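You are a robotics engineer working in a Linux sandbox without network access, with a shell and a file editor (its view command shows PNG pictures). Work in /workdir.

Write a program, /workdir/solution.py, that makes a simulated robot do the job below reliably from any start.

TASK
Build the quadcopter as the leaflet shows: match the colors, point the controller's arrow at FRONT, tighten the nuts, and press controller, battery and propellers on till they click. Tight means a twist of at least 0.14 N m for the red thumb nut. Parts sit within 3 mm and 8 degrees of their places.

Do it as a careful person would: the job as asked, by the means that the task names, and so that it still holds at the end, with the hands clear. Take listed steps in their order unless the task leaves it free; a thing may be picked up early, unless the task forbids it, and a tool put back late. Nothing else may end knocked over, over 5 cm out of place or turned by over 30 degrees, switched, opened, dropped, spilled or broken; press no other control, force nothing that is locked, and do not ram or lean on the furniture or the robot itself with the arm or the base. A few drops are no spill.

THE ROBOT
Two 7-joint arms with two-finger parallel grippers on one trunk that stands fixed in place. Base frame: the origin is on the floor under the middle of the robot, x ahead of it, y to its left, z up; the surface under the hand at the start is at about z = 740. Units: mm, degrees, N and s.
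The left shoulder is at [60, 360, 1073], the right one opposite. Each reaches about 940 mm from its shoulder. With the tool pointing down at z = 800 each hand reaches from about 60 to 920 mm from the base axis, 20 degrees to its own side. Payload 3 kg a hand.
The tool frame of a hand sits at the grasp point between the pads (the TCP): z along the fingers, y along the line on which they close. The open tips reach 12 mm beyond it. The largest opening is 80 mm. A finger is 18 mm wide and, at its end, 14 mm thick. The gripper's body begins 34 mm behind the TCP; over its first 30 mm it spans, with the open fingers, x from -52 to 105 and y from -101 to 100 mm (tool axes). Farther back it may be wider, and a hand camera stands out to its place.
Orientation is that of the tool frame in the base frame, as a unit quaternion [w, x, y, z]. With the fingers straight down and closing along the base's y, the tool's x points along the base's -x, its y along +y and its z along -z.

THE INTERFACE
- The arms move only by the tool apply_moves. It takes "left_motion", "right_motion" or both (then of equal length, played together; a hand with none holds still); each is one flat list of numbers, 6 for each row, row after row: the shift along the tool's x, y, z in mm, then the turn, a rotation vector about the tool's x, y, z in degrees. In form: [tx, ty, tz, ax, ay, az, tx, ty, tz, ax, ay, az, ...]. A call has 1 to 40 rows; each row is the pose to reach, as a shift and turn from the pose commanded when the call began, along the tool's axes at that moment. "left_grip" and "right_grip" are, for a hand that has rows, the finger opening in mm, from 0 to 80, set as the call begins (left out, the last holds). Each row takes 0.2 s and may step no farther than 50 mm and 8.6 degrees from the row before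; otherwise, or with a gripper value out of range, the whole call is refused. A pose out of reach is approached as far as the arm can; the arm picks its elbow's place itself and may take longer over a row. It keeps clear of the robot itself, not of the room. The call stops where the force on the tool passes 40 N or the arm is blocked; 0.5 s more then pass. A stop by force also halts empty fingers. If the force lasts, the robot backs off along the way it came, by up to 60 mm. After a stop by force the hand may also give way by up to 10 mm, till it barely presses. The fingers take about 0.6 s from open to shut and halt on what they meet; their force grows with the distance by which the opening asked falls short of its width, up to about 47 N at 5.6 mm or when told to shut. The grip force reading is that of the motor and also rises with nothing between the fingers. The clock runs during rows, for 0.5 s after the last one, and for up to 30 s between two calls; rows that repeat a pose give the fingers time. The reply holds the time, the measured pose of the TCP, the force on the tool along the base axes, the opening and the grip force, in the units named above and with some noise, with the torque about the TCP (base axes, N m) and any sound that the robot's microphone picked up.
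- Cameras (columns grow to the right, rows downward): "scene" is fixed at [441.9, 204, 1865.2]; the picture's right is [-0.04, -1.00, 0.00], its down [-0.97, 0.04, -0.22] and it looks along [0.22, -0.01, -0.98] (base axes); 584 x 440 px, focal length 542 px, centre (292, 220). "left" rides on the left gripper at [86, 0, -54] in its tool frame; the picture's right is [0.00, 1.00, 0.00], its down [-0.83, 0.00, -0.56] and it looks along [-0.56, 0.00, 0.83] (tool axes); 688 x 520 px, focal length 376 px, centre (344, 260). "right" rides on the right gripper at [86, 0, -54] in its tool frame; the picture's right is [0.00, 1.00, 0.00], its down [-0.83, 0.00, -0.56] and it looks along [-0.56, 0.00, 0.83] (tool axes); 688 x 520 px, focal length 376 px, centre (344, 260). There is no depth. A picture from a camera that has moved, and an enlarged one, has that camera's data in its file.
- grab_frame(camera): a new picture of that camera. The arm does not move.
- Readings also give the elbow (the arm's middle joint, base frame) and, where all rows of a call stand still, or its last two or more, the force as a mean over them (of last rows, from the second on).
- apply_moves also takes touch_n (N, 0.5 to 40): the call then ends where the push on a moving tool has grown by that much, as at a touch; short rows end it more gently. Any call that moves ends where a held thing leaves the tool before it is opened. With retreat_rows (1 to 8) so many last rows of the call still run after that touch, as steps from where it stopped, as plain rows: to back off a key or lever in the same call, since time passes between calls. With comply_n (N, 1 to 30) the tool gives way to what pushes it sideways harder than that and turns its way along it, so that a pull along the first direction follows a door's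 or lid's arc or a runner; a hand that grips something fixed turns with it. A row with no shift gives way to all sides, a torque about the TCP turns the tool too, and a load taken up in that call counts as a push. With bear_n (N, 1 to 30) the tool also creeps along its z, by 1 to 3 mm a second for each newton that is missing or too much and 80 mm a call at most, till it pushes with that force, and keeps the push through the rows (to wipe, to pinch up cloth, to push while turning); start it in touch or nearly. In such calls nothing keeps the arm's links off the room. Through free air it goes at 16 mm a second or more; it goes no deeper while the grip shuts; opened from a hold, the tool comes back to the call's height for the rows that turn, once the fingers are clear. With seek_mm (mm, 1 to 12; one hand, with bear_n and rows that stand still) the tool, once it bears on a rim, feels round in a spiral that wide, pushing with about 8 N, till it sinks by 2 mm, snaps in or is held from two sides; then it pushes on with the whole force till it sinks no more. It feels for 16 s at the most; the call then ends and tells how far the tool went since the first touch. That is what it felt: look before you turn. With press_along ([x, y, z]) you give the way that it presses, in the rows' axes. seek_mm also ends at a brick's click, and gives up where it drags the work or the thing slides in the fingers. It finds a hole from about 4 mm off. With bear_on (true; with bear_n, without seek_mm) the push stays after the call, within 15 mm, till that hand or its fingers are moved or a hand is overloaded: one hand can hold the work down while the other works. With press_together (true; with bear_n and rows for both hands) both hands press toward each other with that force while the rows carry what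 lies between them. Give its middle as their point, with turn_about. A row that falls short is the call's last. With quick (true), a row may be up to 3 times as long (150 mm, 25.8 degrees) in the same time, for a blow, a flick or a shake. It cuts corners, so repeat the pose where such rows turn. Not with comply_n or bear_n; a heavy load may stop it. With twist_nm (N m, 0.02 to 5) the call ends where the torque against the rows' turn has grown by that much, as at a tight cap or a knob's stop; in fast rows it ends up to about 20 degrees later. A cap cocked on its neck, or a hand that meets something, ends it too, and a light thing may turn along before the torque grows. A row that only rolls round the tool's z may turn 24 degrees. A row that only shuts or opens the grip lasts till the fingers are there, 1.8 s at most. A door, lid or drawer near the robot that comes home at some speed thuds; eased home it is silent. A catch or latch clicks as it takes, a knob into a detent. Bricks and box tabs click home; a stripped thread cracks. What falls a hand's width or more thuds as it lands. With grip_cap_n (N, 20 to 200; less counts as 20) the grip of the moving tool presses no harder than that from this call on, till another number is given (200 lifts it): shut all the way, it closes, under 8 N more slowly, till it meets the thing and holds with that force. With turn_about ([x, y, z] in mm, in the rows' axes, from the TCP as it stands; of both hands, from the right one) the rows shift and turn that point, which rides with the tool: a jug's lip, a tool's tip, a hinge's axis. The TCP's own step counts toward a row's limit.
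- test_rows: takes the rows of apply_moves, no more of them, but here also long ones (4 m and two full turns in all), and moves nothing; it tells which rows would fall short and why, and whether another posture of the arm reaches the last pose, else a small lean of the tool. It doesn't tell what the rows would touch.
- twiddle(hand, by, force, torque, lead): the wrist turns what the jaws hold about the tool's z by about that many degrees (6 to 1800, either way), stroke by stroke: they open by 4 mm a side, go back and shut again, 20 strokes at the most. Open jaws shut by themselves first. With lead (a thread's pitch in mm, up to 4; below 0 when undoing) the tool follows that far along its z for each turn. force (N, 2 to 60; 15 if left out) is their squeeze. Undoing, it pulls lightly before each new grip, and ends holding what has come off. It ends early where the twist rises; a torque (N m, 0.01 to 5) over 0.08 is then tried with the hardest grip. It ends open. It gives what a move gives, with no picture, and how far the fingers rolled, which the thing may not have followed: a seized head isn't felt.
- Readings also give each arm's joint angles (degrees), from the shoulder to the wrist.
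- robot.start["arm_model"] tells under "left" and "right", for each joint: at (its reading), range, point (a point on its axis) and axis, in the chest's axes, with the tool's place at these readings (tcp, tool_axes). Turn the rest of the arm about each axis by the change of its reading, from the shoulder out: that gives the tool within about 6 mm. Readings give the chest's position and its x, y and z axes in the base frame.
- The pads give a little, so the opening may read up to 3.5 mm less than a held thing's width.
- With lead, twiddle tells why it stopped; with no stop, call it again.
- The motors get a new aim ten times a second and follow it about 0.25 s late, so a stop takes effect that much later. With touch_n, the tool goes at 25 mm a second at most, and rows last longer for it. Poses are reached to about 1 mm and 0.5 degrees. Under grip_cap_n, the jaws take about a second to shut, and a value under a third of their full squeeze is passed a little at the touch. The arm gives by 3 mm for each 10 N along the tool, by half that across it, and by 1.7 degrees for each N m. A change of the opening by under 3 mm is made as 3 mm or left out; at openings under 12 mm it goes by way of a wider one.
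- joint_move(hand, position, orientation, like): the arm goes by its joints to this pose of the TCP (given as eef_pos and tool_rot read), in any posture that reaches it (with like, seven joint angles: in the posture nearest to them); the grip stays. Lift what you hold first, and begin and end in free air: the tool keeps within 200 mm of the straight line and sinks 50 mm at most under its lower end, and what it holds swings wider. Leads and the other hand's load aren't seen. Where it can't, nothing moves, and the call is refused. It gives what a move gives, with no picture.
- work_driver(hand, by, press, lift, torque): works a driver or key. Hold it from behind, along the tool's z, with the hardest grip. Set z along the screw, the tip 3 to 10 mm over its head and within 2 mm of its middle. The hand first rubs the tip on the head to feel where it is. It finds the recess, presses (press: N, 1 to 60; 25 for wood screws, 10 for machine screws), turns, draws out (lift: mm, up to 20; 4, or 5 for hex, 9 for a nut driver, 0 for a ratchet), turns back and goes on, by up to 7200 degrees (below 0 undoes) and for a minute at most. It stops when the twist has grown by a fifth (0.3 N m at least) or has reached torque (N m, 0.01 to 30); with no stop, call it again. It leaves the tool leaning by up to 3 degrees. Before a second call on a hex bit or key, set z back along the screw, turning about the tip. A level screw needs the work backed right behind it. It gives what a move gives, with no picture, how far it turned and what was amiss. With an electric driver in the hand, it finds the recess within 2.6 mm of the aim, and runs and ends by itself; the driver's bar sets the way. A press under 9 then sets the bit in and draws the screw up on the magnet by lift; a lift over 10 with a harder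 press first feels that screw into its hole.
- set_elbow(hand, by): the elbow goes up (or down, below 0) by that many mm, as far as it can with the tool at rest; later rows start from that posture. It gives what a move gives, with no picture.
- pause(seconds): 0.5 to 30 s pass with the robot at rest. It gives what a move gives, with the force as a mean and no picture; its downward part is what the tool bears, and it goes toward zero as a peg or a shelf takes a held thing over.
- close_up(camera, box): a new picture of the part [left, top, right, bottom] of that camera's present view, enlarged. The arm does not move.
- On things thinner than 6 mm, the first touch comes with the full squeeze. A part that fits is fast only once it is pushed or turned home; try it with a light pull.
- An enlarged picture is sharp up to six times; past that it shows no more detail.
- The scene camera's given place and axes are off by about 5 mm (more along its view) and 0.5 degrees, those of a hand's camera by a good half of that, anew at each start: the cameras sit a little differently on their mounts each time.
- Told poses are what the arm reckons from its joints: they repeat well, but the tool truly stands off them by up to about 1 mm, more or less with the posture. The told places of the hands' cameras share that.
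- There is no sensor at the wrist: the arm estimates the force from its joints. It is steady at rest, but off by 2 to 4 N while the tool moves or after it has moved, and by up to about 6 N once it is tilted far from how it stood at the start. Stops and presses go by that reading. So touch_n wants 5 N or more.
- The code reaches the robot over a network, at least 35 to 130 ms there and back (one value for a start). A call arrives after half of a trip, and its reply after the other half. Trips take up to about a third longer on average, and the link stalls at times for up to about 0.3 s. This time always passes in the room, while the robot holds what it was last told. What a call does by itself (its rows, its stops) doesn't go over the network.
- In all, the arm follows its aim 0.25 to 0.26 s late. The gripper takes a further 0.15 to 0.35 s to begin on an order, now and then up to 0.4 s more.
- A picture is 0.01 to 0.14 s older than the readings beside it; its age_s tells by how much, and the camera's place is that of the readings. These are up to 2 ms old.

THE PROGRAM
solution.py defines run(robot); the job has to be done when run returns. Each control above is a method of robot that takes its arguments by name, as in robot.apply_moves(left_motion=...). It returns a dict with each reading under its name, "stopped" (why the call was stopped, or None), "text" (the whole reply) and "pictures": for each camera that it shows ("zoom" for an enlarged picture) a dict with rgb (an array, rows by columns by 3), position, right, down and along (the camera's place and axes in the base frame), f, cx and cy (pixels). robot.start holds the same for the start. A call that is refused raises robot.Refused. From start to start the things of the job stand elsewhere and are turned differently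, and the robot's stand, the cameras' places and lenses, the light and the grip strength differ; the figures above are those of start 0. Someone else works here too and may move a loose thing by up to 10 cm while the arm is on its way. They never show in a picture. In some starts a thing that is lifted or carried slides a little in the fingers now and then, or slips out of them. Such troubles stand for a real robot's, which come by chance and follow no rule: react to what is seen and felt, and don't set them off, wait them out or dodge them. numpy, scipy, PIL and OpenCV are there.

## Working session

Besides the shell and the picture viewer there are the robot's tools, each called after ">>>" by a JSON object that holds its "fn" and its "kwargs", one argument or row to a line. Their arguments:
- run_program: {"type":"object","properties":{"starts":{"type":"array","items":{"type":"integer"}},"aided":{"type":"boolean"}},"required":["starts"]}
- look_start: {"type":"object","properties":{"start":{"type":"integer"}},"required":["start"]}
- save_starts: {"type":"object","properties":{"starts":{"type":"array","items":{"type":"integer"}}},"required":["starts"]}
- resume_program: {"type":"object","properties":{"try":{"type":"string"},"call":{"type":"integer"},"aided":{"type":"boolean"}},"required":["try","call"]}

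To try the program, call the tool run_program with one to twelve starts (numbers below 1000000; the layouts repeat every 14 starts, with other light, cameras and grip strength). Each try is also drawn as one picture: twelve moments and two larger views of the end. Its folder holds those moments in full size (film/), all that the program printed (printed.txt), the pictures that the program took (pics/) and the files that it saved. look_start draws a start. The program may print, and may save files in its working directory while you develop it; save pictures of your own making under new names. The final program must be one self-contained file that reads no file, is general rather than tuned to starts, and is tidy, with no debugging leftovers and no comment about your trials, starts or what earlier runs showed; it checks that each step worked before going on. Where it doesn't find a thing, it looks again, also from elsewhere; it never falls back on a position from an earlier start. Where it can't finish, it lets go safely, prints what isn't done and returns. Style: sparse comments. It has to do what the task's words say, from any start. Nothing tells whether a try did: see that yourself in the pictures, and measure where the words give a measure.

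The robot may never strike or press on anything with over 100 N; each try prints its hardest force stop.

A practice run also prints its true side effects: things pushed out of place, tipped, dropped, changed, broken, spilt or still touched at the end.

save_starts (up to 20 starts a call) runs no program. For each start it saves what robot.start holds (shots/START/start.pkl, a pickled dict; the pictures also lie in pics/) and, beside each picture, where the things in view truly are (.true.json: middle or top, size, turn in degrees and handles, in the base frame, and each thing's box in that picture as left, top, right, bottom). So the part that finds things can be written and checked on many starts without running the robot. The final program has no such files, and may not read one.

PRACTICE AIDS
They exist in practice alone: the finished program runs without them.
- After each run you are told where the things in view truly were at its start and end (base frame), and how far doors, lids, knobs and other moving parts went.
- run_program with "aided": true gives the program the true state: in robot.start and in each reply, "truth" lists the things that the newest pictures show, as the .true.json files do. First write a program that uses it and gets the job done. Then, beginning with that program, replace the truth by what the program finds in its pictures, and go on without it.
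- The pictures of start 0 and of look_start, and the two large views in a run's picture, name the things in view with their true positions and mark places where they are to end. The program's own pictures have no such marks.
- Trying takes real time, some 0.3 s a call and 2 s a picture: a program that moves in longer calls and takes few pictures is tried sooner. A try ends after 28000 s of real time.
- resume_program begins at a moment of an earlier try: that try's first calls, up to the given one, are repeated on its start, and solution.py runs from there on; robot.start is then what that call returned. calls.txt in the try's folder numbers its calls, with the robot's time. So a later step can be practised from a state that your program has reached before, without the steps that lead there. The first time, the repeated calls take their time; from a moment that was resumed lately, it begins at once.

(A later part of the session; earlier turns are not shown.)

```bash
cd /workdir; cat src/e_detect.py; cat src/c_models.py
```

```text
def find_mount(views, width):
    """The camera's pose in the tool frame, from views of its own fingers."""
    for view in views:
        view.T, view.blockers = NOMINAL_MOUNT, []
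    fingers = Body(finger_lines(width), np.eye(4))
    freedom = Freedom([3, 3, 6, 0.25, 0.25, 0.25], [(view, NOMINAL_MOUNT) for view in views])
    for reach in (12, 3):
        contours = fit([fingers], views, [freedom], reach=reach)
    return views[0].T, agreement(contours)


def find_tint(views):
    """Gains that turn the commonest pale colour, the table's, into grey."""
    rgb = np.concatenate([cv2.blur(view.rgb, (3, 3))[::3, ::3].reshape(-1, 3) for view in views])
    rgb = rgb[rgb.min(1) > 60]
    chroma = np.log(rgb[:, 1:2] / rgb)
    middle = np.zeros(3)
    for radius in (0.3, 0.2, 0.1, 0.06, 0.04):
        middle = np.median(chroma[np.abs(chroma - middle).max(1) < radius], axis=0)
    return np.exp(middle)


def loosen(body, shift, lean, yaw=None, rise=None):
    """The freedom of a body about its middle, in base axes."""
    return Freedom([shift, shift, shift if rise is None else rise, lean, lean, lean if yaw is None else yaw],
                   [(body, pose(body.middle))])


def nearest(views, P, count=3):
    """Views from different places that show a point largest."""
    shown = [v for v in views if v.pick(~v.blocked, P)]
    shown.sort(key=lambda v: np.linalg.norm(P - v.eye) ** 2 / v.f * (3 - 2 * v.inside(v.project(P), 40)))
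    return [v for i, v in enumerate(shown) if all(np.linalg.norm(v.eye - w.eye) > 10 for w in shown[:i])][:count]


def showing(normal, colour, sight):
    """How well surfaces show their colours: steep sides lie in shade or, if of metal, mirror the ground."""
    return np.maximum((normal * sight).sum(-1), 0) * ramp(normal[..., 2], np.where(colour == METAL, 0.5, -0.5), 0.7)


class Finder:
    """Finds parts as patches of their colours in several views, leaving out what is known already.

    Given a colour, it also searches on top of the known bodies that have none of it.
    """

    def __init__(self, views, table, known, colour=METAL):
        self.views, self.table, self.known, self.colour = views, table, [], colour
        self.taken = {view: view.blocked.copy() for view in views}
        self.rng = np.random.default_rng(0)
        for body in known:
            self.accept(body)

    def accept(self, body):
        self.known.append(body)
        if self.colour == METAL or self.colour in body.shape.skin[2]:
            for view in self.views:
                self.taken[view] |= view.cover([(body.shape, body.T)], 2)

    def seeds(self, kind):
        """Views with the pixels of patches that may be such a part, the nearest first."""
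        area = np.sum(kind.shape.skin[2] == kind.colour) * 10
        least, most = {DECK: (1000, 20000), SPACER: (40, 800)}.get(kind, (0.04 * area, 1.5 * area))
        seeds = []
        for view in self.views:
            mask = (view.map(kind.colour) > 0.5) & ~self.taken[view]
            if kind.colour == METAL:
                mask = cv2.morphologyEx(mask.astype(np.uint8), cv2.MORPH_OPEN, view.square(4.5))
            labels, _ = ndimage.label(mask)
            for i, box in enumerate(ndimage.find_objects(labels)):
                uv = np.argwhere(labels[box] == i + 1)[:, ::-1] + [box[1].start, box[0].start]
                P = view.ground(uv.mean(0), self.table.z + 15)
                far = np.linalg.norm(P - view.eye) / view.f
                compact = np.ptp(uv, axis=0).max() * far < 2 * np.ptp(kind.shape.corners, axis=0).max()
                if least < len(uv) * far ** 2 < most and compact and self.table.depth(P) > (0 if kind is SPACER else -40):
                    seeds.append((far * (2 - view.inside(uv, 3).all()), view, uv, P))
        return [seed[1:] for seed in sorted(seeds, key=lambda seed: seed[0])]

    def gain(self, view, colour):
        like = view.map(colour) if colour == METAL else cv2.dilate(view.map(colour), view.square(1.5))
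        return cv2.GaussianBlur(np.where(self.taken[view], -0.05, like - 0.4).astype(np.float32), (0, 0), 1)

    def scorer(self, skin, views, ceiling=12):
        """A function that tells how much of the right colours poses cover; they are to lie between table and ceiling."""
        P, normal, colour = (a[:220] for a in skin)
        colours, layer = np.unique(np.where(np.isin(colour, (BLACK, GREY, HOLE)), METAL, colour), return_inverse=True)
        gains = [np.array([self.gain(view, c) for c in colours]) for view in views]

        def score(R, t):
            points, normals, total = P @ R.transpose(0, 2, 1) + t[:, None], normal @ R.transpose(0, 2, 1), 0
            for view, gain in zip(views, gains):
                uv = view.project(points)
                i = np.clip(np.rint(uv), 0, view.size - 1).astype(int)
                facing = showing(normals, colour, unit(view.eye - t)[:, None])
                total += (gain[layer, i[..., 1], i[..., 0]] * facing * view.inside(uv)).mean(1) / len(views)
            low = (points[..., 2] + 20 * (self.table.depth(points) < 0)).min(1) - self.table.z
            return total - 0.003 * np.maximum(-2 - low, 0) - 0.0003 * np.maximum(low - ceiling, 0)
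        return score

    def guesses(self, kind, view, uv, views):
        """The best poses of different attitudes for a patch."""
        piled = view.cover([(body.shape, body.T) for body in self.known])[uv[:, 1], uv[:, 0]].mean() > 0.4
        rng, score, n = self.rng, self.scorer(kind.shape.skin, views, 80 if piled else 12), 1500
        rest = rng.integers(len(kind.rests), size=n)
        R = Rotation.from_rotvec(rng.uniform(0, 2 * np.pi, (n, 1)) * Z).as_matrix() @ np.array(kind.rests)[rest]
        P, _, colour = kind.shape.skin
        P = P[(colour == kind.colour) | (kind.colour == METAL)]
        anchor = np.where(rng.random((n, 1)) < 0.5, P[rng.integers(len(P), size=n)], P.mean(0))
        pixel = np.where(np.all(anchor == P.mean(0), 1)[:, None], uv.mean(0), uv[rng.integers(len(uv), size=n)])
        anchor = np.einsum("nij,nj->ni", R, anchor)
        z = self.table.z + rng.choice([0, 8, 24], n, p=[0.45, 0.45, 0.1])
        if piled:
            z[::2] = self.table.z + rng.choice([32, 45, 56, 68, 78], n // 2)
        z -= (R[:, 2] @ kind.shape.corners.T).min(1)
        t = view.ground(pixel, (z + anchor[:, 2])[:, None]) - anchor
        first, found = score(R, t), []
        stride = min(5, np.ptp(kind.shape.corners, axis=0).max() / 6)
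        for due in [*range(len(kind.rests)), 0, 1, 1, -1]:
            k = (first + 0.5 * (rest == due)).argmax()
            group = np.flatnonzero(alike(kind, R, R[k]) & ((rest == 0) == (rest[k] == 0)) & (first > -1))
            if not len(group):
                break
            top = group[np.argsort(-first[group])[:8]]
            first[group] = -1
            Rk, tk, lean = R[top], t[top], np.radians(kind.wobble) * (rest[k] > 0)
            for spread in (1, 0.8, 0.6, 0.4, 0.3, 0.2):
                i = rng.integers(len(Rk), size=100)
                spin = Rotation.from_rotvec(rng.normal(size=(100, 3)) * spread * [lean, lean, 0.15]).as_matrix()
                arm = Rk[i] @ P.mean(0)
                shift = rng.normal(size=(100, 3)) * spread * stride + arm - np.einsum("nij,nj->ni", spin, arm)
                Rk, tk = np.r_[Rk, spin @ Rk[i]], np.r_[tk, tk[i] + shift]
                value = score(Rk, tk)
                top = np.argsort(-value)[:8]
                Rk, tk = Rk[top], tk[top]
            found.append((value.max(), 0.65 if rest[k] > 1 else 0.5, pose(tk[0], Rk[0])))
        best = max(value for value, *_ in found)
        return [T for value, share, T in found if value > max(0.015, share * best)]

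    def near(self, body):
        return [b for b in self.known if np.linalg.norm(b.middle - body.middle) < 130]

    def find(self, kind, count):
        found, doubtful, tried = [], [], []
        for view, uv, P in self.seeds(kind) if count else []:
            if self.taken[view][uv[:, 1], uv[:, 0]].mean() > 0.5 or sum(n for Q, n in tried if np.linalg.norm(P - Q) < 25) > 1:
                continue
            views = nearest(self.views, P)
            bodies = [Body(kind.shape, T, kind) for T in (self.guesses(kind, view, uv, views) if views else [])]
            if bodies:
                best = max(bodies, key=lambda b: refine(b, views, self.near(b), self.table, 6 + 8 * (self.table.gap(b) > 20)))
                best = best_turn(best, views, self.near(best), self.table)
                note('   ', kind.name, best.middle.round(), [(round(tilt(b.T)), round(float(b.quality), 2)) for b in bodies + [best]])
                if best.quality > SURE[kind is SPACER]:
                    found.append(best)
                    self.accept(best)
                else:
                    doubtful.append(best)
                    tried.append((P, 1 + (best.quality < 0.15)))
            if len(found) == count:
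                break
        for body in sorted(doubtful, key=lambda b: -b.quality):
            apart = not any(b.shape.encloses(apply(inverse(b.T), body.cloud[::4]), 1).mean() > 0.15 for b in self.near(body))
            if len(found) < count and body.quality > LIKELY[kind is SPACER] and apart:
                found.append(body)
                self.accept(body)
        return found

    def follow(self, bodies):
        """The shift and turn on the table that brings a group of bodies onto their colours."""
        centre = pose(bodies[0].T[:3, 3])
        skins = [(apply(inverse(centre) @ b.T, b.shape.skin[0]), b.shape.skin[1] @ b.T[:3, :3].T, b.shape.skin[2]) for b in bodies]
        P, normal, colour = map(np.concatenate, zip(*skins))
        chance = np.where(colour < WHITE, 1, 0.2) * (normal[:, 2] > -0.5)
        i = self.rng.choice(len(P), 220, p=chance / chance.sum())
        score, best = self.scorer((P[i], normal[i], colour[i]), self.views), np.zeros((1, 3))
        for spread, n in [(1, 5000), (0.3, 1000), (0.1, 500), (0.04, 300), (0.02, 300)]:
            D = np.r_[best, best[self.rng.integers(len(best), size=n)] + spread * self.rng.uniform(-1, 1, (n, 3)) * [120, 120, 45]]
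            R = Rotation.from_rotvec(np.radians(D[:, 2:]) * Z).as_matrix()
            best = D[np.argsort(-score(R, centre[:3, 3] + D * [1, 1, 0]))[:10]]
        return centre @ flat(*best[0, :2], 0, best[0, 2]) @ inverse(centre)


def alike(kind, R, R0):
    """Whether orientations are much the same for this kind of part."""
    up, ahead = R[:, :, 2] @ R0[:, 2], R[:, :, 0] @ R0[:, 0]
    up, ahead = np.abs(up) if kind is SPACER else up, np.abs(ahead) if kind.period == 180 else ahead
    return (up > 0.85) & ((ahead > 0.85) | (kind.period < 90))


def best_turn(body, views, others, table):
    """Square parts look much alike after quarter turns, and a nut in any attitude: the turn that fits best."""
    choices = [(body.shape, a) for a in {CONTROLLER: (90, 180, 270), DECK: (90,), PLATE: (180,)}.get(body.kind, ())]
    if body.kind is PLATE:
        mirrored = plate_shape(*body.shape.patches[::-1])
        choices += [(mirrored, 90), (mirrored, 270)]
    twins = [Body(shape, body.T @ flat(yaw=a), body.kind) for shape, a in choices]
    if body.kind is NUT and body.quality < SURE[0]:
        twins = [Body(body.shape, pose(body.middle, turn(Z, a) @ R) @ pose(-body.shape.middle), NUT)
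                 for R in NUT.rests[1:3] for a in range(0, 360, 30)]
    for twin in twins:
        refine(twin, views, others, table, 4)
    return max([body] + twins, key=lambda b: b.quality + 0.2 * colour_match(b, views, others, [WHITE]))


SURE, LIKELY = (0.62, 0.72), (0.42, 0.55)


def refine(body, views, others, table, reach=6.0):
    """Fits a loose part as it rests on the table or a board, and rates the fit."""
    upright, resting = tilt(body.T) < 0.5, False
    places = [view.T for view in views]
    for share in (1, 0.35):
        shift, lean = share * reach / 2, share * reach * 1.3
        if share < 1:
            gap = table.gap(body)
            sight = unit(np.mean([view.eye for view in views], axis=0) - body.middle)
            resting = gap < 5 + 5 * upright
            body.T = shifted(body.T, -gap * resting * sight / max(sight[2], 0.5))
        freedoms = [loosen(body, shift, 0.05 if upright else lean * body.kind.wobble / 6, lean, 0.4 if resting else shift)]
        freedoms += [Freedom([0.5, 0.5, 0, 0, 0, 0], [(view, view.T)]) for view in views[1:] if share < 1]
        contours = fit([body], views, freedoms, others, max(reach * share, 2.1))
    match = colour_match(body, views, others, [METAL] if body.kind is SPACER else range(ORANGE, BLACK))
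    body.quality = agreement(contours) * np.sqrt(match) + 0.05 * upright - 0.05 * (not resting)
    if body.kind is SPACER and not upright:
        gleam = [np.percentile(view.pick(view.rgb[..., 2], body.cloud), 95) for view in views]
        body.quality += 0.3 * ramp(np.mean(gleam), 160, 200) - 0.15
        if abs(tilt(body.T) - 90) < 6:
            body.T = pose(body.middle, turn(Z, heading(body.T[:, 2])) @ turn(Y, 90)) @ pose(-body.shape.middle)
    for view, T in zip(views, places):
        view.T = T
    return body.quality


def colour_match(body, views, others, colours):
    """The share of a body's visible coloured surface that shows its colour."""
    P, normal, colour = (a[np.isin(body.shape.skin[2], colours)][:400] for a in body.shape.skin)
    P, normal = apply(body.T, P), normal @ body.T[:3, :3].T
    scene, match, total = [(b.shape, b.T) for b in [body] + others], 1e-6, 1e-6
    for view in views:
        rays, span = unit(P - view.eye), np.linalg.norm(P - view.eye, axis=1)
        seen = view.inside(view.project(P)) & (cast(view.eye, rays, scene + view.blockers)[0] > span - 0.5)
        weight = seen * showing(normal, colour, -rays)
        for c in set(colour[seen]):
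            match += view.pick(view.map(c), P) @ (weight * (colour == c))
            total += weight[colour == c].sum()
    return match / total


class Table:
    """The table's outline, the boards on it and the heights of whatever else stands there."""

    CELL, ORIGIN, CELLS = 3.0, np.array([400.0, -840.0]), (260, 600)

    def __init__(self, views, z):
        self.z = z
        self.xy = (self.ORIGIN + self.CELL * grid(*map(np.arange, self.CELLS))).reshape(*self.CELLS, 2)
        bare, wood = self.votes(views, TABLE, 0) > 0.4, self.votes(views, WOOD, 8) > 0.5
        labels, _ = ndimage.label(ndimage.binary_opening(bare, np.ones((5, 5))))
        sizes = np.bincount(labels.ravel())
        hull = cv2.convexHull(np.argwhere((labels > 0) & (sizes[labels] > 4000))[:, ::-1].astype(np.int32))
        top = cv2.fillConvexPoly(np.zeros(self.CELLS, np.uint8), hull, 1) > 0
        self.inset = (ndimage.distance_transform_edt(top) - ndimage.distance_transform_edt(~top)) * self.CELL
        self.boards = []
        labels, _ = ndimage.label(ndimage.binary_closing(ndimage.binary_opening(wood & top, np.ones((3, 3))), np.ones((9, 9))))
        for i in np.flatnonzero(np.bincount(labels.ravel())[1:] > 3000) + 1:
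            centre, _, yaw = cv2.minAreaRect(self.xy[labels == i].astype(np.float32))
            self.boards.append(self.board(views, flat(*centre, z, wrap(yaw, 90))))
        self.heights = np.full(self.CELLS, z)

    def votes(self, views, colour, height):
        P = np.dstack([self.xy, np.full(self.CELLS, self.z + height)])
        seen = sum(v.pick(~v.blocked, P) * 1.0 for v in views)
        return sum(v.pick(v.map(colour) * ~v.blocked, P) for v in views) / np.maximum(seen, 1)

    @staticmethod
    def board(views, T):
        board = Body(board_shape(True), T)
        views = nearest(views, T[:3, 3])
        for reach in (8, 3):
            contours = fit([board], views, [loosen(board, reach / 2, 0.1, reach / 4, 0.5)], reach=reach)
        rail = np.concatenate([c.agree[c.P[:, 2] > T[2, 3] + 28] for c in contours])
        board.shape = board_shape(rail.mean() > 0.65)
        return board

    def calibrate(self, views):
        """Finds the table's height and the cameras' small turns on their mounts from the boards' edges."""
        hands = {view.hand: Freedom([0.3] * 6, [(v, v.tool) for v in views if v.hand is view.hand]) for view in views}
        level = Freedom([0, 0, 3, 0, 0, 0], [(board, np.eye(4)) for board in self.boards])
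        for reach in (5, 2) * bool(self.boards):
            fit(self.boards, views, [level, *hands.values()] + [loosen(b, 2, 0.02, 0.5, 0.1) for b in self.boards], reach=reach)
            self.z = np.mean([board.T[2, 3] for board in self.boards])
        for hand, freedom in hands.items():
            hand.mount = twist(freedom.total) @ hand.mount

    def chart(self, views, parts):
        """Whatever is neither table, board nor part counts as a steep hill, as far as no view looks past it."""
        known = [(body.shape, body.T) for body in parts + self.boards]
        P = np.dstack([self.xy, np.full(self.CELLS, self.z)])
        plain = [(np.ptp(np.log(cv2.GaussianBlur(v.rgb, (0, 0), 2) + 10), axis=2) < 0.055) & ~v.blocked for v in views]
        untold = [~(view.cover(known, 6) | view.blocked) for view in views]
        seen = sum(view.pick(mask, P) * 1.0 for view, mask in zip(views, untold))
        bare = sum(view.pick(mask & grey, P) * 1.0 for view, mask, grey in zip(views, untold, plain))
        hidden = ~np.any([view.inside(view.project(P)) for view in views], axis=0) & (self.xy[..., 0] > 900)
        odd = ndimage.binary_opening((self.inset > 6) & (bare < 0.4 * seen) | hidden, np.ones((4, 4)))
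        odd = ndimage.binary_closing(np.pad(odd, 9, "edge"), np.ones((9, 9)))[9:-9, 9:-9]
        hill = np.minimum(3 * self.CELL * ndimage.distance_transform_edt(odd), 260)
        for height in range(250, 0, -10):
            clear = sum(view.pick(grey, P[odd] + height * Z) * 1 for view, grey in zip(views, plain)) > 1
            hill[odd] = np.where(clear, np.minimum(hill[odd], height), hill[odd])
        self.heights = self.z + ndimage.grey_closing(hill, 5)

    def floor(self, P, grow=0.0):
        """The height of the table or the board under points."""
        height = np.full(P.shape[:-1], self.z)
        for board in self.boards:
            height[np.abs(apply(inverse(board.T), P)[..., :2]).max(-1) < 129.4 + grow] = self.z + 8
        return height

    def gap(self, body):
        """How far a body floats over the table and the boards; what sticks out past the edge may sink."""
        P = body.cloud[self.depth(body.cloud) >= min(0, self.depth(body.cloud).max())]
        return min((P[:, 2] - self.floor(P, -2)).min(), (P[:, 2] - self.floor(P, 2)).min(), key=abs)

    def cell(self, P):
        i = np.clip(np.rint((P[..., :2] - self.ORIGIN) / self.CELL), 0, np.subtract(self.CELLS, 1)).astype(int)
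        return i[..., 0], i[..., 1]

    def depth(self, P):
        """How far points lie inside the table's outline."""
        return self.inset[self.cell(P)]
POST, PIN, MOTOR = 45.0, 24.0, 115.0
CORNERS = (45, 135, 225, 315)


def around(radius, degrees):
    return radius * turn(Z, degrees)[:2, 0]


def plate_shape(front_left, front_right):
    """FRONT is along x."""
    s = Shape()
    s.patches = front_left, front_right
    s.prism(rounded(43.7, 43.7, 11.5), 19.8, 24, BLACK)
    for a in CORNERS:
        s.rod(*around(POST, a), 0, 19.8, 6.9, BLACK, rims=(0,))
        s.rod(*around(POST, a), 24, 63.5, 2.85, METAL, rims=(0,))
        s.rod(*around(POST, a), 63.5, 64.9, 2.85, METAL, 2, rims=(1,))
        s.rod(*around(PIN, a), 24, 29.8, 1.9, METAL)
        s.prism([(13.9, -12.1), (50, -12.1), (55.8, 0), (50, 12.1), (13.9, 12.1)], 24, 24,
                s.patches[a // 90 % 2], flat(yaw=a))
    s.box(-7.9, 7.9, -7.9, 7.9, 24, 32.2, BLACK)
    s.box(-4.85, 4.85, -4.85, 4.85, 32.2, 38.3, GREY)
    s.prism([(24, -5.6), (32.3, 0), (24, 5.6)], 24, 24, WHITE)
    return s


def arm_shape(colour):
    """The motor's axis is z and the bar runs along -x."""
    s = Shape()
    s.box(-98.8, -13, -8.9, 8.9, 24.1, 31.9, colour)
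    s.rod(0, 0, 0.3, 24.1, 5.85, colour, rims=(0,))
    s.rod(0, 0, 24.1, 31.9, 15.9, colour)
    s.rod(0, 0, 31.9, 34.6, 13.8, BLACK, rims=(0,))
    s.rod(0, 0, 34.6, 36.7, 13.8, METAL)
    s.rod(0, 0, 36.7, 48.3, 13.8, BLACK, rims=())
    s.rod(0, 0, 48.3, 49.9, 13.8, BLACK, 12.4)
    s.rod(0, 0, 49.9, 58, 2.45, METAL, rims=(0,))
    s.rod(0, 0, 58, 58.9, 2.45, METAL, 1.7, rims=(1,))
    for z in (24.05, 31.9):
        s.rod(POST - MOTOR, 0, z, z, 3.5, HOLE)
        s.rod(PIN - MOTOR, 0, z, z, 2.55, HOLE)
    return s


def controller_shape():
    """The arrow points along x."""
    s = Shape()
    s.box(-19.7, 19.7, -19.7, 19.7, 0.1, 11.9, GREEN)
    s.prism([(1.3, -13.1), (16.7, 0), (1.3, 13.1)], 11.9, 11.9, WHITE)
    s.box(-15.2, 1.3, -4.5, 4.5, 11.9, 11.9, WHITE)
    return s


def spacer_shape():
    s = Shape()
    s.rod(0, 0, 0.2, 19.7, 6.45, METAL)
    for z in (0.15, 19.7):
        s.rod(0, 0, z, z, 3.35, HOLE)
    return s


def deck_shape():
    """The bay is long along x."""
    s = Shape()
    s.box(-41.8, 41.8, -41.8, 41.8, 0.1, 3, BLACK)
    for a in CORNERS:
        s.rod(*around(POST, a), 3, 3, 3.5, HOLE)
    for a in (0, 180):
        s.box(-38.2, 38.2, 17.4, 20.3, 3, 11.9, GREY, flat(yaw=a))
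        s.box(35.3, 38.2, -17.4, 17.4, 3, 11.9, GREY, flat(yaw=a))
    return s


def nut_shape():
    s = Shape()
    s.rod(0, 0, 0.1, 8.5, 7.35, RED, rims=(0,))
    s.rod(0, 0, 8.5, 19.9, 10.75, RED)
    for z in (0.05, 19.9):
        s.rod(0, 0, z, z, 3.25, HOLE)
    return s


def battery_shape():
    s = Shape()
    s.box(-34.75, 34.75, -16.8, 16.8, 0.1, 23, YELLOW)
    return s


def propeller_shape(colour):
    """The blades lie along x."""
    s = Shape()
    s.rod(0, 0, 0.1, 13.3, 6.85, colour, rims=(0,))
    s.rod(0, 0, 13.3, 16.9, 6.85, colour, 4.9, rims=(1,))
    side = [(6.5, 2.8), (12, 4.2), (20, 5.9), (30, 6.3), (40, 5.5), (47, 3.8), (50.9, 1)]
    outline = [(x, -y) for x, y in side] + side[::-1]
    for a in (0, 180):
        s.prism(outline, -0.3, 0.3, colour, flat(0, 0, 4.2, a) @ pose(R=turn(X, -18 if colour == ORANGE else 18)))
    return s


def board_shape(rack):
    s = Shape()
    s.prism(rounded(129.4, 129.4, 9), 0, 8, WOOD)
    for x, y in [(-70, 102 - 44 * i) if rack else (70, 87 - 58 * i) for i in range(4)]:
        s.rod(x, y, 8, 17, 2.7, WOOD, rims=())
    if rack:
        s.box(4.5, 15.5, -114.5, 114.5, 8, 32, WOOD)
    return s


class Kind:
    """A sort of part: its telling colour, how many there are, its ways to rest besides upright and the turn that leaves it alike."""

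    def __init__(self, name, shape, colour, count, rests, period=360, wobble=6):
        self.name, self.shape, self.colour, self.count, self.period = name, shape, colour, count, period
        self.wobble, self.rests = wobble, [turn(Y, pitch) @ turn(X, roll) for roll, pitch in [(0, 0)] + rests]


COLOUR_NAMES = {BLUE: "blue", ORANGE: "orange"}
ARM_RESTS = [(0, -14), (97, -4), (-97, -4), (125, -10), (-125, -10), (70, -8), (-70, -8), (180, -15)]
PLATE = Kind("plate", plate_shape(BLUE, ORANGE), BLUE, 1, [])
ARMS = {c: Kind(f"{name} arm", arm_shape(c), c, 2, ARM_RESTS) for c, name in COLOUR_NAMES.items()}
CONTROLLER = Kind("controller", controller_shape(), GREEN, 1, [(9, 0), (90, 0), (-90, 0), (0, 90), (0, -90), (180, 0)])
SPACER = Kind("spacer", spacer_shape(), METAL, 4, [(90, 0)], 15, 1)
DECK = Kind("deck", deck_shape(), METAL, 1, [(6, 0)], 180)
NUT = Kind("nut", nut_shape(), RED, 4, [(90, 0), (68, 0), (180, 0)], 15, 1)
BATTERY = Kind("battery", battery_shape(), YELLOW, 1, [(9, 0), (90, 0)], 180)
PROPELLERS = {c: Kind(f"{name} propeller", propeller_shape(c), c, 2, [(90, 0), (180, 7)], 180)
              for c, name in COLOUR_NAMES.items()}
KINDS = [PLATE, *ARMS.values(), CONTROLLER, BATTERY, NUT, *PROPELLERS.values(), DECK, SPACER]

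FINGER_LINES = np.array([
    [8.45, 0, -4.59, 8.61, 8.36, -4.75], [-8.87, 0.12, -4.69, -8.89, 7.69, -4.89], [8.48, 9.42, 9.48, 8.55, 9.37, -4.25],
    [8.34, 14.26, 9.09, 8.56, 14.31, -4.27], [7.63, 0, 10.98, 7.67, 13.52, 11.24], [8.5, 7.96, -5.17, -8.5, 7.98, -5.14],
    [-9.29, 7.93, -5.06, -10.03, 13.42, -14.71], [8.65, 15.56, -5.07, 9.39, 20.44, -13.52],
    [-9.06, -0.06, 1.78, -9.06, 0.01, -4.06]]).reshape(-1, 2, 3)
NOMINAL_MOUNT = twist(np.array([86, 0, -54, -26.8, -26.8, 87.07]))


def finger_lines(width):
    """The fingers' edges that their own camera sees."""
    s = Shape()
    for side in (1, -1):
        for a, b in (FINGER_LINES + Y * width / 2) * (1, side, 1):
            s.line(a, b, 1.0)
    return s


def gripper_boxes(width):
    """Boxes (x0, x1, y0, y1, z0, z1) round the gripper, in the tool frame; the first six are the fingers."""
    w = width / 2
    fingers = [(-9, 9, w, w + 14.5, -5, 12), (-10, 10, w + 7, w + 22, -16, -5), (-11, 11, w + 12, w + 28, -34, -16)]
    fingers += [(x0, x1, -y1, -y0, z0, z1) for x0, x1, y0, y1, z0, z1 in fingers]
    return np.array(fingers + [
        (-16, 16, -98, 98, -44, -34), (-23, 23, -103, 103, -100, -44), (-53, -28, -17, 17, -86, -44),
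        (74, 105, -17, 17, -80, -48), (23, 80, -8, 8, -100, -64), (-46, 46, -46, 46, -200, -94)], float)


@functools.lru_cache(maxsize=None)
def gripper_shape(width):
    s = Shape()
    for box in gripper_boxes(width):
        s.box(*box, ROBOT, edges=False)
    return s
```

```bash
cd /workdir; cat src/g_plan.py
```

```text
SLACK = 5.0


class Relief:
    """The height of the table and of all that stands on it, widened by several margins.

    A bold relief leaves nothing to spare, and takes the things of unknown height to be low.
    """

    def __init__(self, table, bodies, bold=False):
        self.table, self.bold = table, bold
        ground = np.kron(table.z + (table.heights - table.z) / (1 + 2 * bold), np.ones((2, 2))).astype(np.float32)
        self.last = np.subtract(ground.shape, 1)
        drawn = np.zeros_like(ground)
        solids = [apply(body.T, corners) for body in bodies + table.boards for corners in body.shape.points]
        for P in sorted(solids, key=lambda P: P[:, 2].max()):
            cv2.fillConvexPoly(drawn, cv2.convexHull(self.cell(P)[:, ::-1].copy()), P[:, 2].max())
        disc = functools.partial(cv2.getStructuringElement, cv2.MORPH_ELLIPSE)
        self.maps = {mm: cv2.dilate(np.maximum(ground, drawn) - 1.2 * bold, disc((2 * int(mm / 1.5 - bold) + 1,) * 2))
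                     for mm in (2, 5, 9)}

    def cell(self, P):
        return np.clip((P[..., :2] - Table.ORIGIN) * (2 / Table.CELL) + 0.5, 0, self.last).astype(np.int32)

    def gaps(self, poses, points, *margins):
        """For each margin and pose, the least height of the points over the relief."""
        found = []
        for some in np.array_split(poses, len(poses) // 100 + 1):
            P = points @ some[:, :3, :3].transpose(0, 2, 1) + some[:, None, :3, 3]
            i = self.cell(P) @ np.int32([self.last[1] + 1, 1])
            found.append([(P[..., 2] - self.maps[margin].ravel()[i]).min(1) for margin in margins])
        return np.hstack(found)

    def flight(self, route, points, low):
        """Heights at which poses keep the points clear of the relief: on one level or, if low, following it."""
        z = route[:, 2, 3]
        over_table = z + (route[:, 2, :3] @ points.T).min(1) - self.table.z
        least = z + np.maximum(10 - self.gaps(route, points, 9)[0], 26 - over_table)
        if not low:
            return np.maximum(z, least[least > z].max(initial=0))
        least[[0, -1]] = np.maximum(least, z)[[0, -1]]
        apart = np.abs(np.arange(len(z))[:, None] - np.arange(len(z)))
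        return (least - 10 * np.maximum(apart - 2, 0)).max(1)

    def bears(self, shape, T):
        """Whether a part can rest there, on one level and apart from other things."""
        P = apply(T, shape.cloud[::3])
        low = P[P[:, 2] < P[:, 2].min() + 4]
        level = np.abs(self.table.floor(low, -5) - P[:, 2].min()).max() < 3 and self.table.depth(low).min() > 12
        return level and self.gaps(T[None], shape.cloud[::3], 9)[0][0] > -1.5

    def spots(self, count):
        """Free, level places within easy reach."""
        P = np.dstack([self.table.xy, self.maps[2][::2, ::2]])
        free = (np.abs(P[..., 2] - self.table.floor(P, -3)) < 1.5) & (self.table.inset > 0)
        room = ndimage.distance_transform_edt(free) * Table.CELL
        far = np.hypot(P[..., 0] - 60, np.abs(P[..., 1]) - 360)
        merit = np.minimum(room, 80) - 0.4 * np.maximum(far - 690, 0) - 100 * (room < 22)
        for _ in range(count):
            best = P[np.unravel_index(merit.argmax(), merit.shape)]
            merit[np.linalg.norm(P - best, axis=2) < 75] = -np.inf
            yield best


def box_points(boxes, step):
    found = []
    for box in boxes:
        ends = np.reshape(box, (3, 2))
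        P = grid(*(np.linspace(a, b, int(np.ceil((b - a) / step)) + 1) for a, b in ends))
        found.append(P[(P[..., None] == ends).any((1, 2))])
    return np.concatenate(found)


def jaw_boxes(width, slack=SLACK):
    """The space that the fingers sweep as they close on that width."""
    shut, wide = gripper_boxes(width)[:6], gripper_boxes(width + 2 * slack)[:6]
    return np.where(np.arange(6) % 2, np.maximum(shut, wide), np.minimum(shut, wide))


@functools.lru_cache(maxsize=None)
def jaw_points(width):
    return box_points(jaw_boxes(width), 7)


PALM_POINTS = np.r_[box_points(gripper_boxes(0)[6:-1], 17), box_points([gripper_boxes(0)[-1], (-60, 60, -60, 60, -290, -170)], 40)]


def way_out(T, width, part, relief):
    """The direction along which the open fingers get away from a part with the most room."""
    boxes = gripper_boxes(width + 2 * SLACK)

    def room(way):
        poses = np.array([shifted(T, s * way) for s in range(4, 50, 5)])
        P = np.concatenate([apply(inverse(S), part.cloud[::2]) for S in poses])[:, None]
        own = np.maximum(boxes[:, ::2] - P, P - boxes[:, 1::2]).max(2).min()
        return min(own, relief.gaps(poses, np.r_[jaw_points(width), PALM_POINTS], 2)[0].min(), 3)
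    return max((unit(s * rising(T) - (1 - s) * T[:3, 2]) for s in (1, 0.5, 0)), key=room)


class Handling:
    """The ways to hold a kind of part, as tool poses in its frame, and to set it down.

    A pinch is a point, the closing axis, the width, the point's best depth between the pads, a cost and whether it
    serves for mounting. Stands are attitudes in which the part rests; from a lean about x or y it falls into the first.
    """

    def __init__(self, kind, pinches, stands=((0, 0),), leans=(), twins=(np.eye(4),)):
        self.kind, self.pinches, self.leans, self.twins = kind, pinches, leans, np.array(twins)
        self.stands = [turn(Y, pitch) @ turn(X, roll) for roll, pitch in stands]

    def grips(self):
        """Poses, widths, costs, whether they serve for mounting, and whether the part sits well within the pads."""
        found = []
        for point, axis, width, best, cost, final in self.pinches:
            boxes = np.r_[jaw_boxes(width + 1), gripper_boxes(width)[6:] + [-3, 3] * 3] + [-0.7, 0.7, 0, 0, 0, 0.7]
            first = across(0.001 * Y - Z, axis)
            depths = {best - 3, best, min(best + 3, 10), 11} if best < 11 else {best}
            asides = (0, -5.5, 5.5) if self.kind.period < 360 and width < 22 else (0,)
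            for y, a, depth, aside in itertools.product((axis, -axis), np.arange(0, 360, 7.5), depths, asides):
                z = turn(axis, a) @ first
                G = pose(point, np.c_[np.cross(y, z), y, z]) @ pose((aside, 0, -depth))
                P = apply(inverse(G), self.kind.shape.cloud)[:, None]
                if not ((P > boxes[:, ::2]) & (P < boxes[:, 1::2])).all(2).any():
                    effort = cost + 0.15 * abs(depth - best) + 0.5 * max(depth - 9, 0) + 0.3 * abs(aside)
                    found.append((G, width, effort, final, depth < 12 and not aside))
        return [np.array(column) for column in zip(*found)]

    def rate(self, poses, hands, relief, usable, mounting=False, least=0.9):
        """The cost of holding the part, for each hand, grip and pose; the fingers keep the least gap to the relief."""
        G, width, _, final, _ = self.grips
        poses = np.array(poses)
        down, level = -poses[:, 2, :3] @ G[:, :3, 2].T, np.abs(poses[:, 2, :3] @ G[:, :3, 1].T)
        p, g = np.nonzero((down > (0.8 if mounting else 0.2)) & (level < 0.4) & usable & (final | (not mounting)))
        T = poses[p] @ G[g]
        reach = np.array([np.minimum(hand.margin(T), hand.margin(T + 50 * np.outer(np.r_[Z, 0], [0, 0, 0, 1])))
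                          for hand in hands])
        cost = np.where(reach > -6, 0.06 * np.maximum(15 - reach, 0) + np.maximum(-reach, 0), np.inf)
        cost += np.maximum(-40 - np.outer([hand.side for hand in hands], T[:, 1, 3]), 0) / 150
        cost += (between(T[:, :3, 2], -Z) / (14 if mounting else 45)) ** 2
        cost += 1.2 * mounting * (self.kind in ARMS.values()) * (G[g, 0, 0] > 0)  # the motor would block the camera
        for w in set(width):
            i = np.flatnonzero((width[g] == w) & np.isfinite(cost).any(0))
            tight, loose = relief.gaps(T[i], jaw_points(w), 2, 5)
            cost[:, i] += np.where(tight < least, np.inf, 0.5 * np.maximum(2 - tight, 0) + 0.8 * (loose < 0.9) + (tight < 0.9))
            i = i[tight >= least]
            tight, loose = relief.gaps(T[i], PALM_POINTS, 5, 9)
            cost[:, i] += np.where(tight < 1.2 + 2 * least, np.inf, 0.1 * np.clip(12 - loose, 0, 12))
        table = np.full((len(hands), len(G), len(poses)), np.inf)
        table[:, g, p] = cost
        return table

    def alike(self, T):
        return list(T @ self.twins)

    def stops(self, hands, relief, usable):
        """Ways to rest the part on the way: poses, the best of them to put it in, that cost, and that of taking it again."""
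        shape = self.kind.shape

        def resting(R, spot, above):
            return pose(np.r_[(spot - R @ shape.middle)[:2], spot[2] + above - (shape.corners @ R[2]).min()], R)

        for spot, (k, stand), yaw in itertools.product(relief.spots(7), enumerate(self.stands), range(0, 360, 30)):
            R = turn(Z, yaw) @ stand
            spun = len(self.twins) > 4 and k == 0
            if (yaw == 0 or not spun) and relief.bears(shape, resting(R, spot, 0)):
                ways = [(T, float(k > 0)) for T in self.alike(resting(R, spot, 0))]
                ways += [(resting(R @ S[:3, :3] @ turn(sign * axis, lean), spot, 1), 0.9 + lean / 50)
                         for axis, lean in self.leans * (k == 0) for S in self.twins if S[2, 2] > 0 for sign in (1, -1)]
                poses, risk = zip(*ways)
                cost = self.rate(poses, hands, relief, usable)
                yield poses, (cost + risk).argmin(2), (cost + risk).min(2), cost[..., :len(self.twins)].min(2)


SPINS = [flat(yaw=a) for a in range(0, 360, 15)]
HALVES = [np.eye(4), flat(yaw=180)]
ARM_PINCHES = ([((x, 0, 28), Y, 17.8, 4, cost, x > -50) for x, cost in [(-42, 0), (-30, 0.4), (-58, 0.6), (-78, 1.5)]]
               + [((x, 0, 28), Z, 7.8, 6, cost, False) for x, cost in [(-30, 0.2), (-45, 0.5), (-65, 1.2), (-88, 2.5)]]
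               + [((0, 0, 43), turn(Z, a) @ X, 27.6, 5, 0.3, False) for a in range(0, 180, 30)]
               + [((0, 0, 46), X, 27.6, 5, 0.9, False)]
               + [((0, 0, 8), turn(Z, a) @ X, 11.7, 7, 1, False) for a in range(0, 180, 30)])
PROPELLER_PINCHES = [((0, 0, 8), Y, 13.7, 7, 0, True), ((0, 0, 10.5), X, 13.7, 10, 0.5, False),
                     ((0, 0, 8.5), Z, 16.8, 7, 1, False), ((0, 0, 8.5), Z, 16.8, 14, 1, False)]
CONTROLLER_PINCHES = ([((0, 0, z), axis, 39.4, 7, cost, not cost) for z, cost in [(7.5, 0), (3, 1)] for axis in (X, Y)]
                      + [((0, 0, 6), Z, 11.8, 3, 0, False)])
HANDLING = {handling.kind: handling for handling in [
    Handling(PLATE, [((0, 0, 29), axis, 15.8, 9, 0, True) for axis in (X, Y)]),
    *(Handling(kind, ARM_PINCHES, [(0, -14.4), (97, -4), (-97, -4)]) for kind in ARMS.values()),
    Handling(CONTROLLER, CONTROLLER_PINCHES, [(0, 0), (90, 0), (0, 90), (102, 0)], [(X, 25), (Y, 25)]),
    Handling(SPACER, [((0, 0, 15), Y, 12.9, 7, 0, True), ((0, 0, 10), Y, 12.9, 7, 0.4, True),
                      ((0, 0, 10), Z, 19.6, 7, 1, False), ((0, 0, 10), Z, 19.6, 14, 1, False)],
             [(0, 0), (90, 0)], [(Y, 9)], SPINS + [S @ pose((0, 0, 19.9), turn(X, 180)) for S in SPINS]),
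    Handling(DECK, [((0, 0, 8), Y, 40.6, 9, 0, True)], twins=HALVES),
    Handling(NUT, [((0, 0, 15), Y, 21.5, 8, 0, True), ((0, 0, 11.5), Y, 21.5, 8, 2, False), ((0, 0, 10), Z, 19.8, 5, 1, False)],
             [(0, 0), (90, 0), (112, 0)], [(Y, 15)], SPINS),
    Handling(BATTERY, [((0, 0, 17), Y, 33.6, 6, 0, True), ((0, 0, 11.5), X, 69.5, 6, 1, False),
                       ((0, 0, 11.5), Z, 22.9, 3, 0, False)], [(0, 0), (90, 0)], [(X, 25), (Y, 25)], HALVES),
    *(Handling(kind, PROPELLER_PINCHES, [(0, 0), (90, 0)], [(X, 15), (X, 30), (Y, 20), (Y, 65)], HALVES)
      for kind in PROPELLERS.values())]}


class Plan:
    """One carry: the hand takes the part, lying at start, by the grip and brings it to goal."""

    def __init__(self, part, start, hand, grip, width, goal, final, cost):
        self.part, self.start, self.hand, self.grip, self.width = part, start, hand, grip, width
        self.goal, self.final, self.cost, self.way = goal, final, cost, Z


def plan_carry(part, seats, hands, here, there, shunned=(), staged=True):
    """The first carry of the best way to bring a part to one of the seats or, with none, out of the way.

    The reliefs for taking it and for setting it down leave the part out.
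    """
    handling = HANDLING[part.kind]
    G, width, effort, _, firm = handling.grips
    spins = heading(part.T[2, :3]) + np.arange(0, 1 + 10 * here.bold, 5) if part.kind.period < 90 else (0,)
    starts = np.array([T for a in spins for T in handling.alike(part.T @ flat(yaw=a))])
    take = handling.rate(starts, hands, here, firm | here.bold, least=0) + 4 * here.bold
    for tried in shunned:
        if tried.part.kind is part.kind and distance(tried.start, part.T) < 15:
            apart = np.linalg.norm((starts @ G[:, None] - tried.start @ tried.grip)[..., :3, :] * [20, 20, 20, 1], axis=(2, 3))
            take[hands.index(tried.hand)] += 2.0 * (apart < 14)
    usable = firm | np.isfinite(take).any((0, 2))
    goals = [T for S in seats or [part.T] for T in handling.alike(S) if T[2, 2] > 0 or not seats]
    mount = handling.rate(goals, hands, there, usable & bool(seats), True)
    direct = mount.min(2)
    onward = direct if seats else np.zeros_like(direct)
    stops = list(handling.stops(hands, there, usable)) if staged and np.isfinite(take).any() else []
    for _ in range((3 if seats else 1) * bool(stops)):
        via = np.array([put + (again + effort + onward).min() + 3 for *_, put, again in stops])
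        onward = via.min(0) if not seats else np.minimum(direct, via.min(0))
    onward = onward if stops else direct
    total = take + (effort + onward)[..., None]
    h, g, k = np.unravel_index(total.argmin(), total.shape)
    final, goal = onward[h, g] == direct[h, g], goals[mount[h, g].argmin()]
    if not final:
        poses, best, *_ = stops[via[:, h, g].argmin()]
        goal = poses[best[h, g]]
    return Plan(part, starts[k], hands[h], G[g], width[g], goal, final, total[h, g, k])


def awkwardness(places, hands, table):
    """The cost of poses for the plate, by how well the motors' feet stand on the table and in reach of both hands."""
    motors = np.array([arm_seat(a)[:3, 3] for a in CORNERS])
    feet = motors @ places[:, :3, :3].transpose(0, 2, 1) + places[:, None, :3, 3]
    far, depth = np.array([np.linalg.norm((feet - hand.shoulder)[..., :2], axis=2) for hand in hands]), table.depth(feet).min(1)
    cost = ((np.maximum(far - 770, 0) / 60) ** 2).sum((0, 2)) + (np.maximum(far.min(0) - 790, 0) / 10).sum(1)
    return np.where(depth > 14, cost + np.maximum(30 - depth, 0) / 8, np.inf)


def building_sites(plate, hands, relief, bare):
    """Poses for the plate with their costs: they are to leave room for the arms all round.

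    The relief holds all the other parts; bare leaves out the arms, which will be gone.
    """
    arms = np.concatenate([apply(arm_seat(a), ARMS[BLUE].shape.corners[::3]) for a in CORNERS])
    sites = grid(np.arange(600, 800, 10), np.arange(-160, 161, 16), range(0, 90, 15))
    places = np.array([plate.T] + [flat(x, y, relief.table.z, a) for x, y, a in sites])
    clear = np.minimum(bare.gaps(places, arms, 9)[0], relief.gaps(places, plate.shape.cloud[::9], 9)[0]) > -2
    crowded = 1.0 * (bare.gaps(places, arms * [1.15, 1.15, 1], 9)[0] < -2) + 0.7 * (relief.gaps(places, arms, 9)[0] < -2)
    return places, np.where(clear, awkwardness(places, hands, relief.table) + crowded, np.inf)


def plan_slide(frame, P, hands, reliefs, bare):
    """A grip on an arm and the tool's path by which the frame slides off a point, past all that stands round it.

    The reliefs leave out one arm each; bare leaves out the frame and what lies at the point.
    """
    centre, span = frame[0].T, range(-140, 141, 20)
    points = apply(inverse(centre), np.concatenate([body.cloud[::7] for body in frame]))
    moves, shares = grid(span, span, (0,), range(-40, 41, 20)), np.linspace(0, 1, 17)[1:]
    paths = np.array([[centre @ flat(*s * move) for s in shares] for move in moves])
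    seen = (inverse(paths) @ np.r_[P, 1])[..., :2]
    room = cKDTree(points[:, :2]).query(seen[:, -1])[0]
    brushed = cKDTree(points[points[:, 2] < 8, :2]).query(seen)[0].min(1) < 10
    cost = np.maximum(80 - room, 0) / 8 + 3 * brushed + np.linalg.norm(moves, axis=1) / 100
    cost += awkwardness(paths[:, -1], hands, bare.table) / 4
    for path in paths[np.argsort(cost)[:np.sum(cost < cost[len(moves) // 2] - 1)]]:
        if bare.gaps(path[1:], points, 5)[0].min() > -3:
            for arm, relief in sorted(reliefs.items(), key=lambda item: item[0].T[0, 3]):
                handling, poses = HANDLING[arm.kind], path @ inverse(centre) @ arm.T
                G, width, effort, _, firm = handling.grips
                usable = firm & (width > 15)
                total = (handling.rate([arm.T], hands, relief, usable) + handling.rate(poses[-1:], hands, bare, usable))[..., 0]
                h, g = np.unravel_index((total + effort).argmin(), total.shape)
                if total[h, g] < 4:
                    return Plan(arm, arm.T, hands[h], G[g], width[g], poses[-1], False, total[h, g]), poses @ G[g]
    return None, None


def arm_seat(corner):
    return flat(*around(MOTOR, corner), 0, corner)


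def spinning(hand, seat):
    """The pose over a nut's seat from which the hand can roll farthest, and how far."""
    poses = np.array([pose(seat[:3, 3] + 23 * Z, turn(Z, -a) @ DOWN) for a in range(0, 360, 6)])
    free = np.tile(hand.margin(poses) > 2, 2)
    runs = [np.append(free[i:i + 48], False).argmin() for i in range(len(poses))]
    return poses[np.argmax(runs)], 6 * (max(runs) - 1)


def plan_brace(seats, arms, hands, reliefs):
    """A grip on a motor that leaves the other hand free to spin over nuts, and which of the seats these are."""
    best = np.inf, None, None
    ranges = [np.array([spinning(hand.other, seat)[1] for seat in seats]) for hand in hands]
    for arm, relief in zip(arms, reliefs):
        handling = HANDLING[arm.kind]
        G, width, effort, *_ = handling.grips
        cost = handling.rate([arm.T], hands, relief, width > 25)[..., 0] + effort
        for h, g in np.argwhere(np.isfinite(cost)):
            P = apply(arm.T @ G[g], PALM_POINTS) - np.array(seats)[:, None, :3, 3]
            room = (np.linalg.norm(P[..., :2], axis=2) - np.where(P[..., 2] > 45, 107, 60)).min(1)
            free = (room > 12) & (ranges[h] > 120)
            if free.any():
                crossing = max(-hands[h].side * (P[free, :, 1].mean() - 60 * hands[h].side), 0) / 40
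                total = cost[h, g] + crossing + max(45 - room[free].min(), 0) / 8 - 1.5 * free.sum() - ranges[h][free].min() / 100
                best = min(best, (total, Plan(arm, arm.T, hands[h], G[g], width[g], arm.T, False, total), free), key=lambda b: b[0])
    return best[1:]
```

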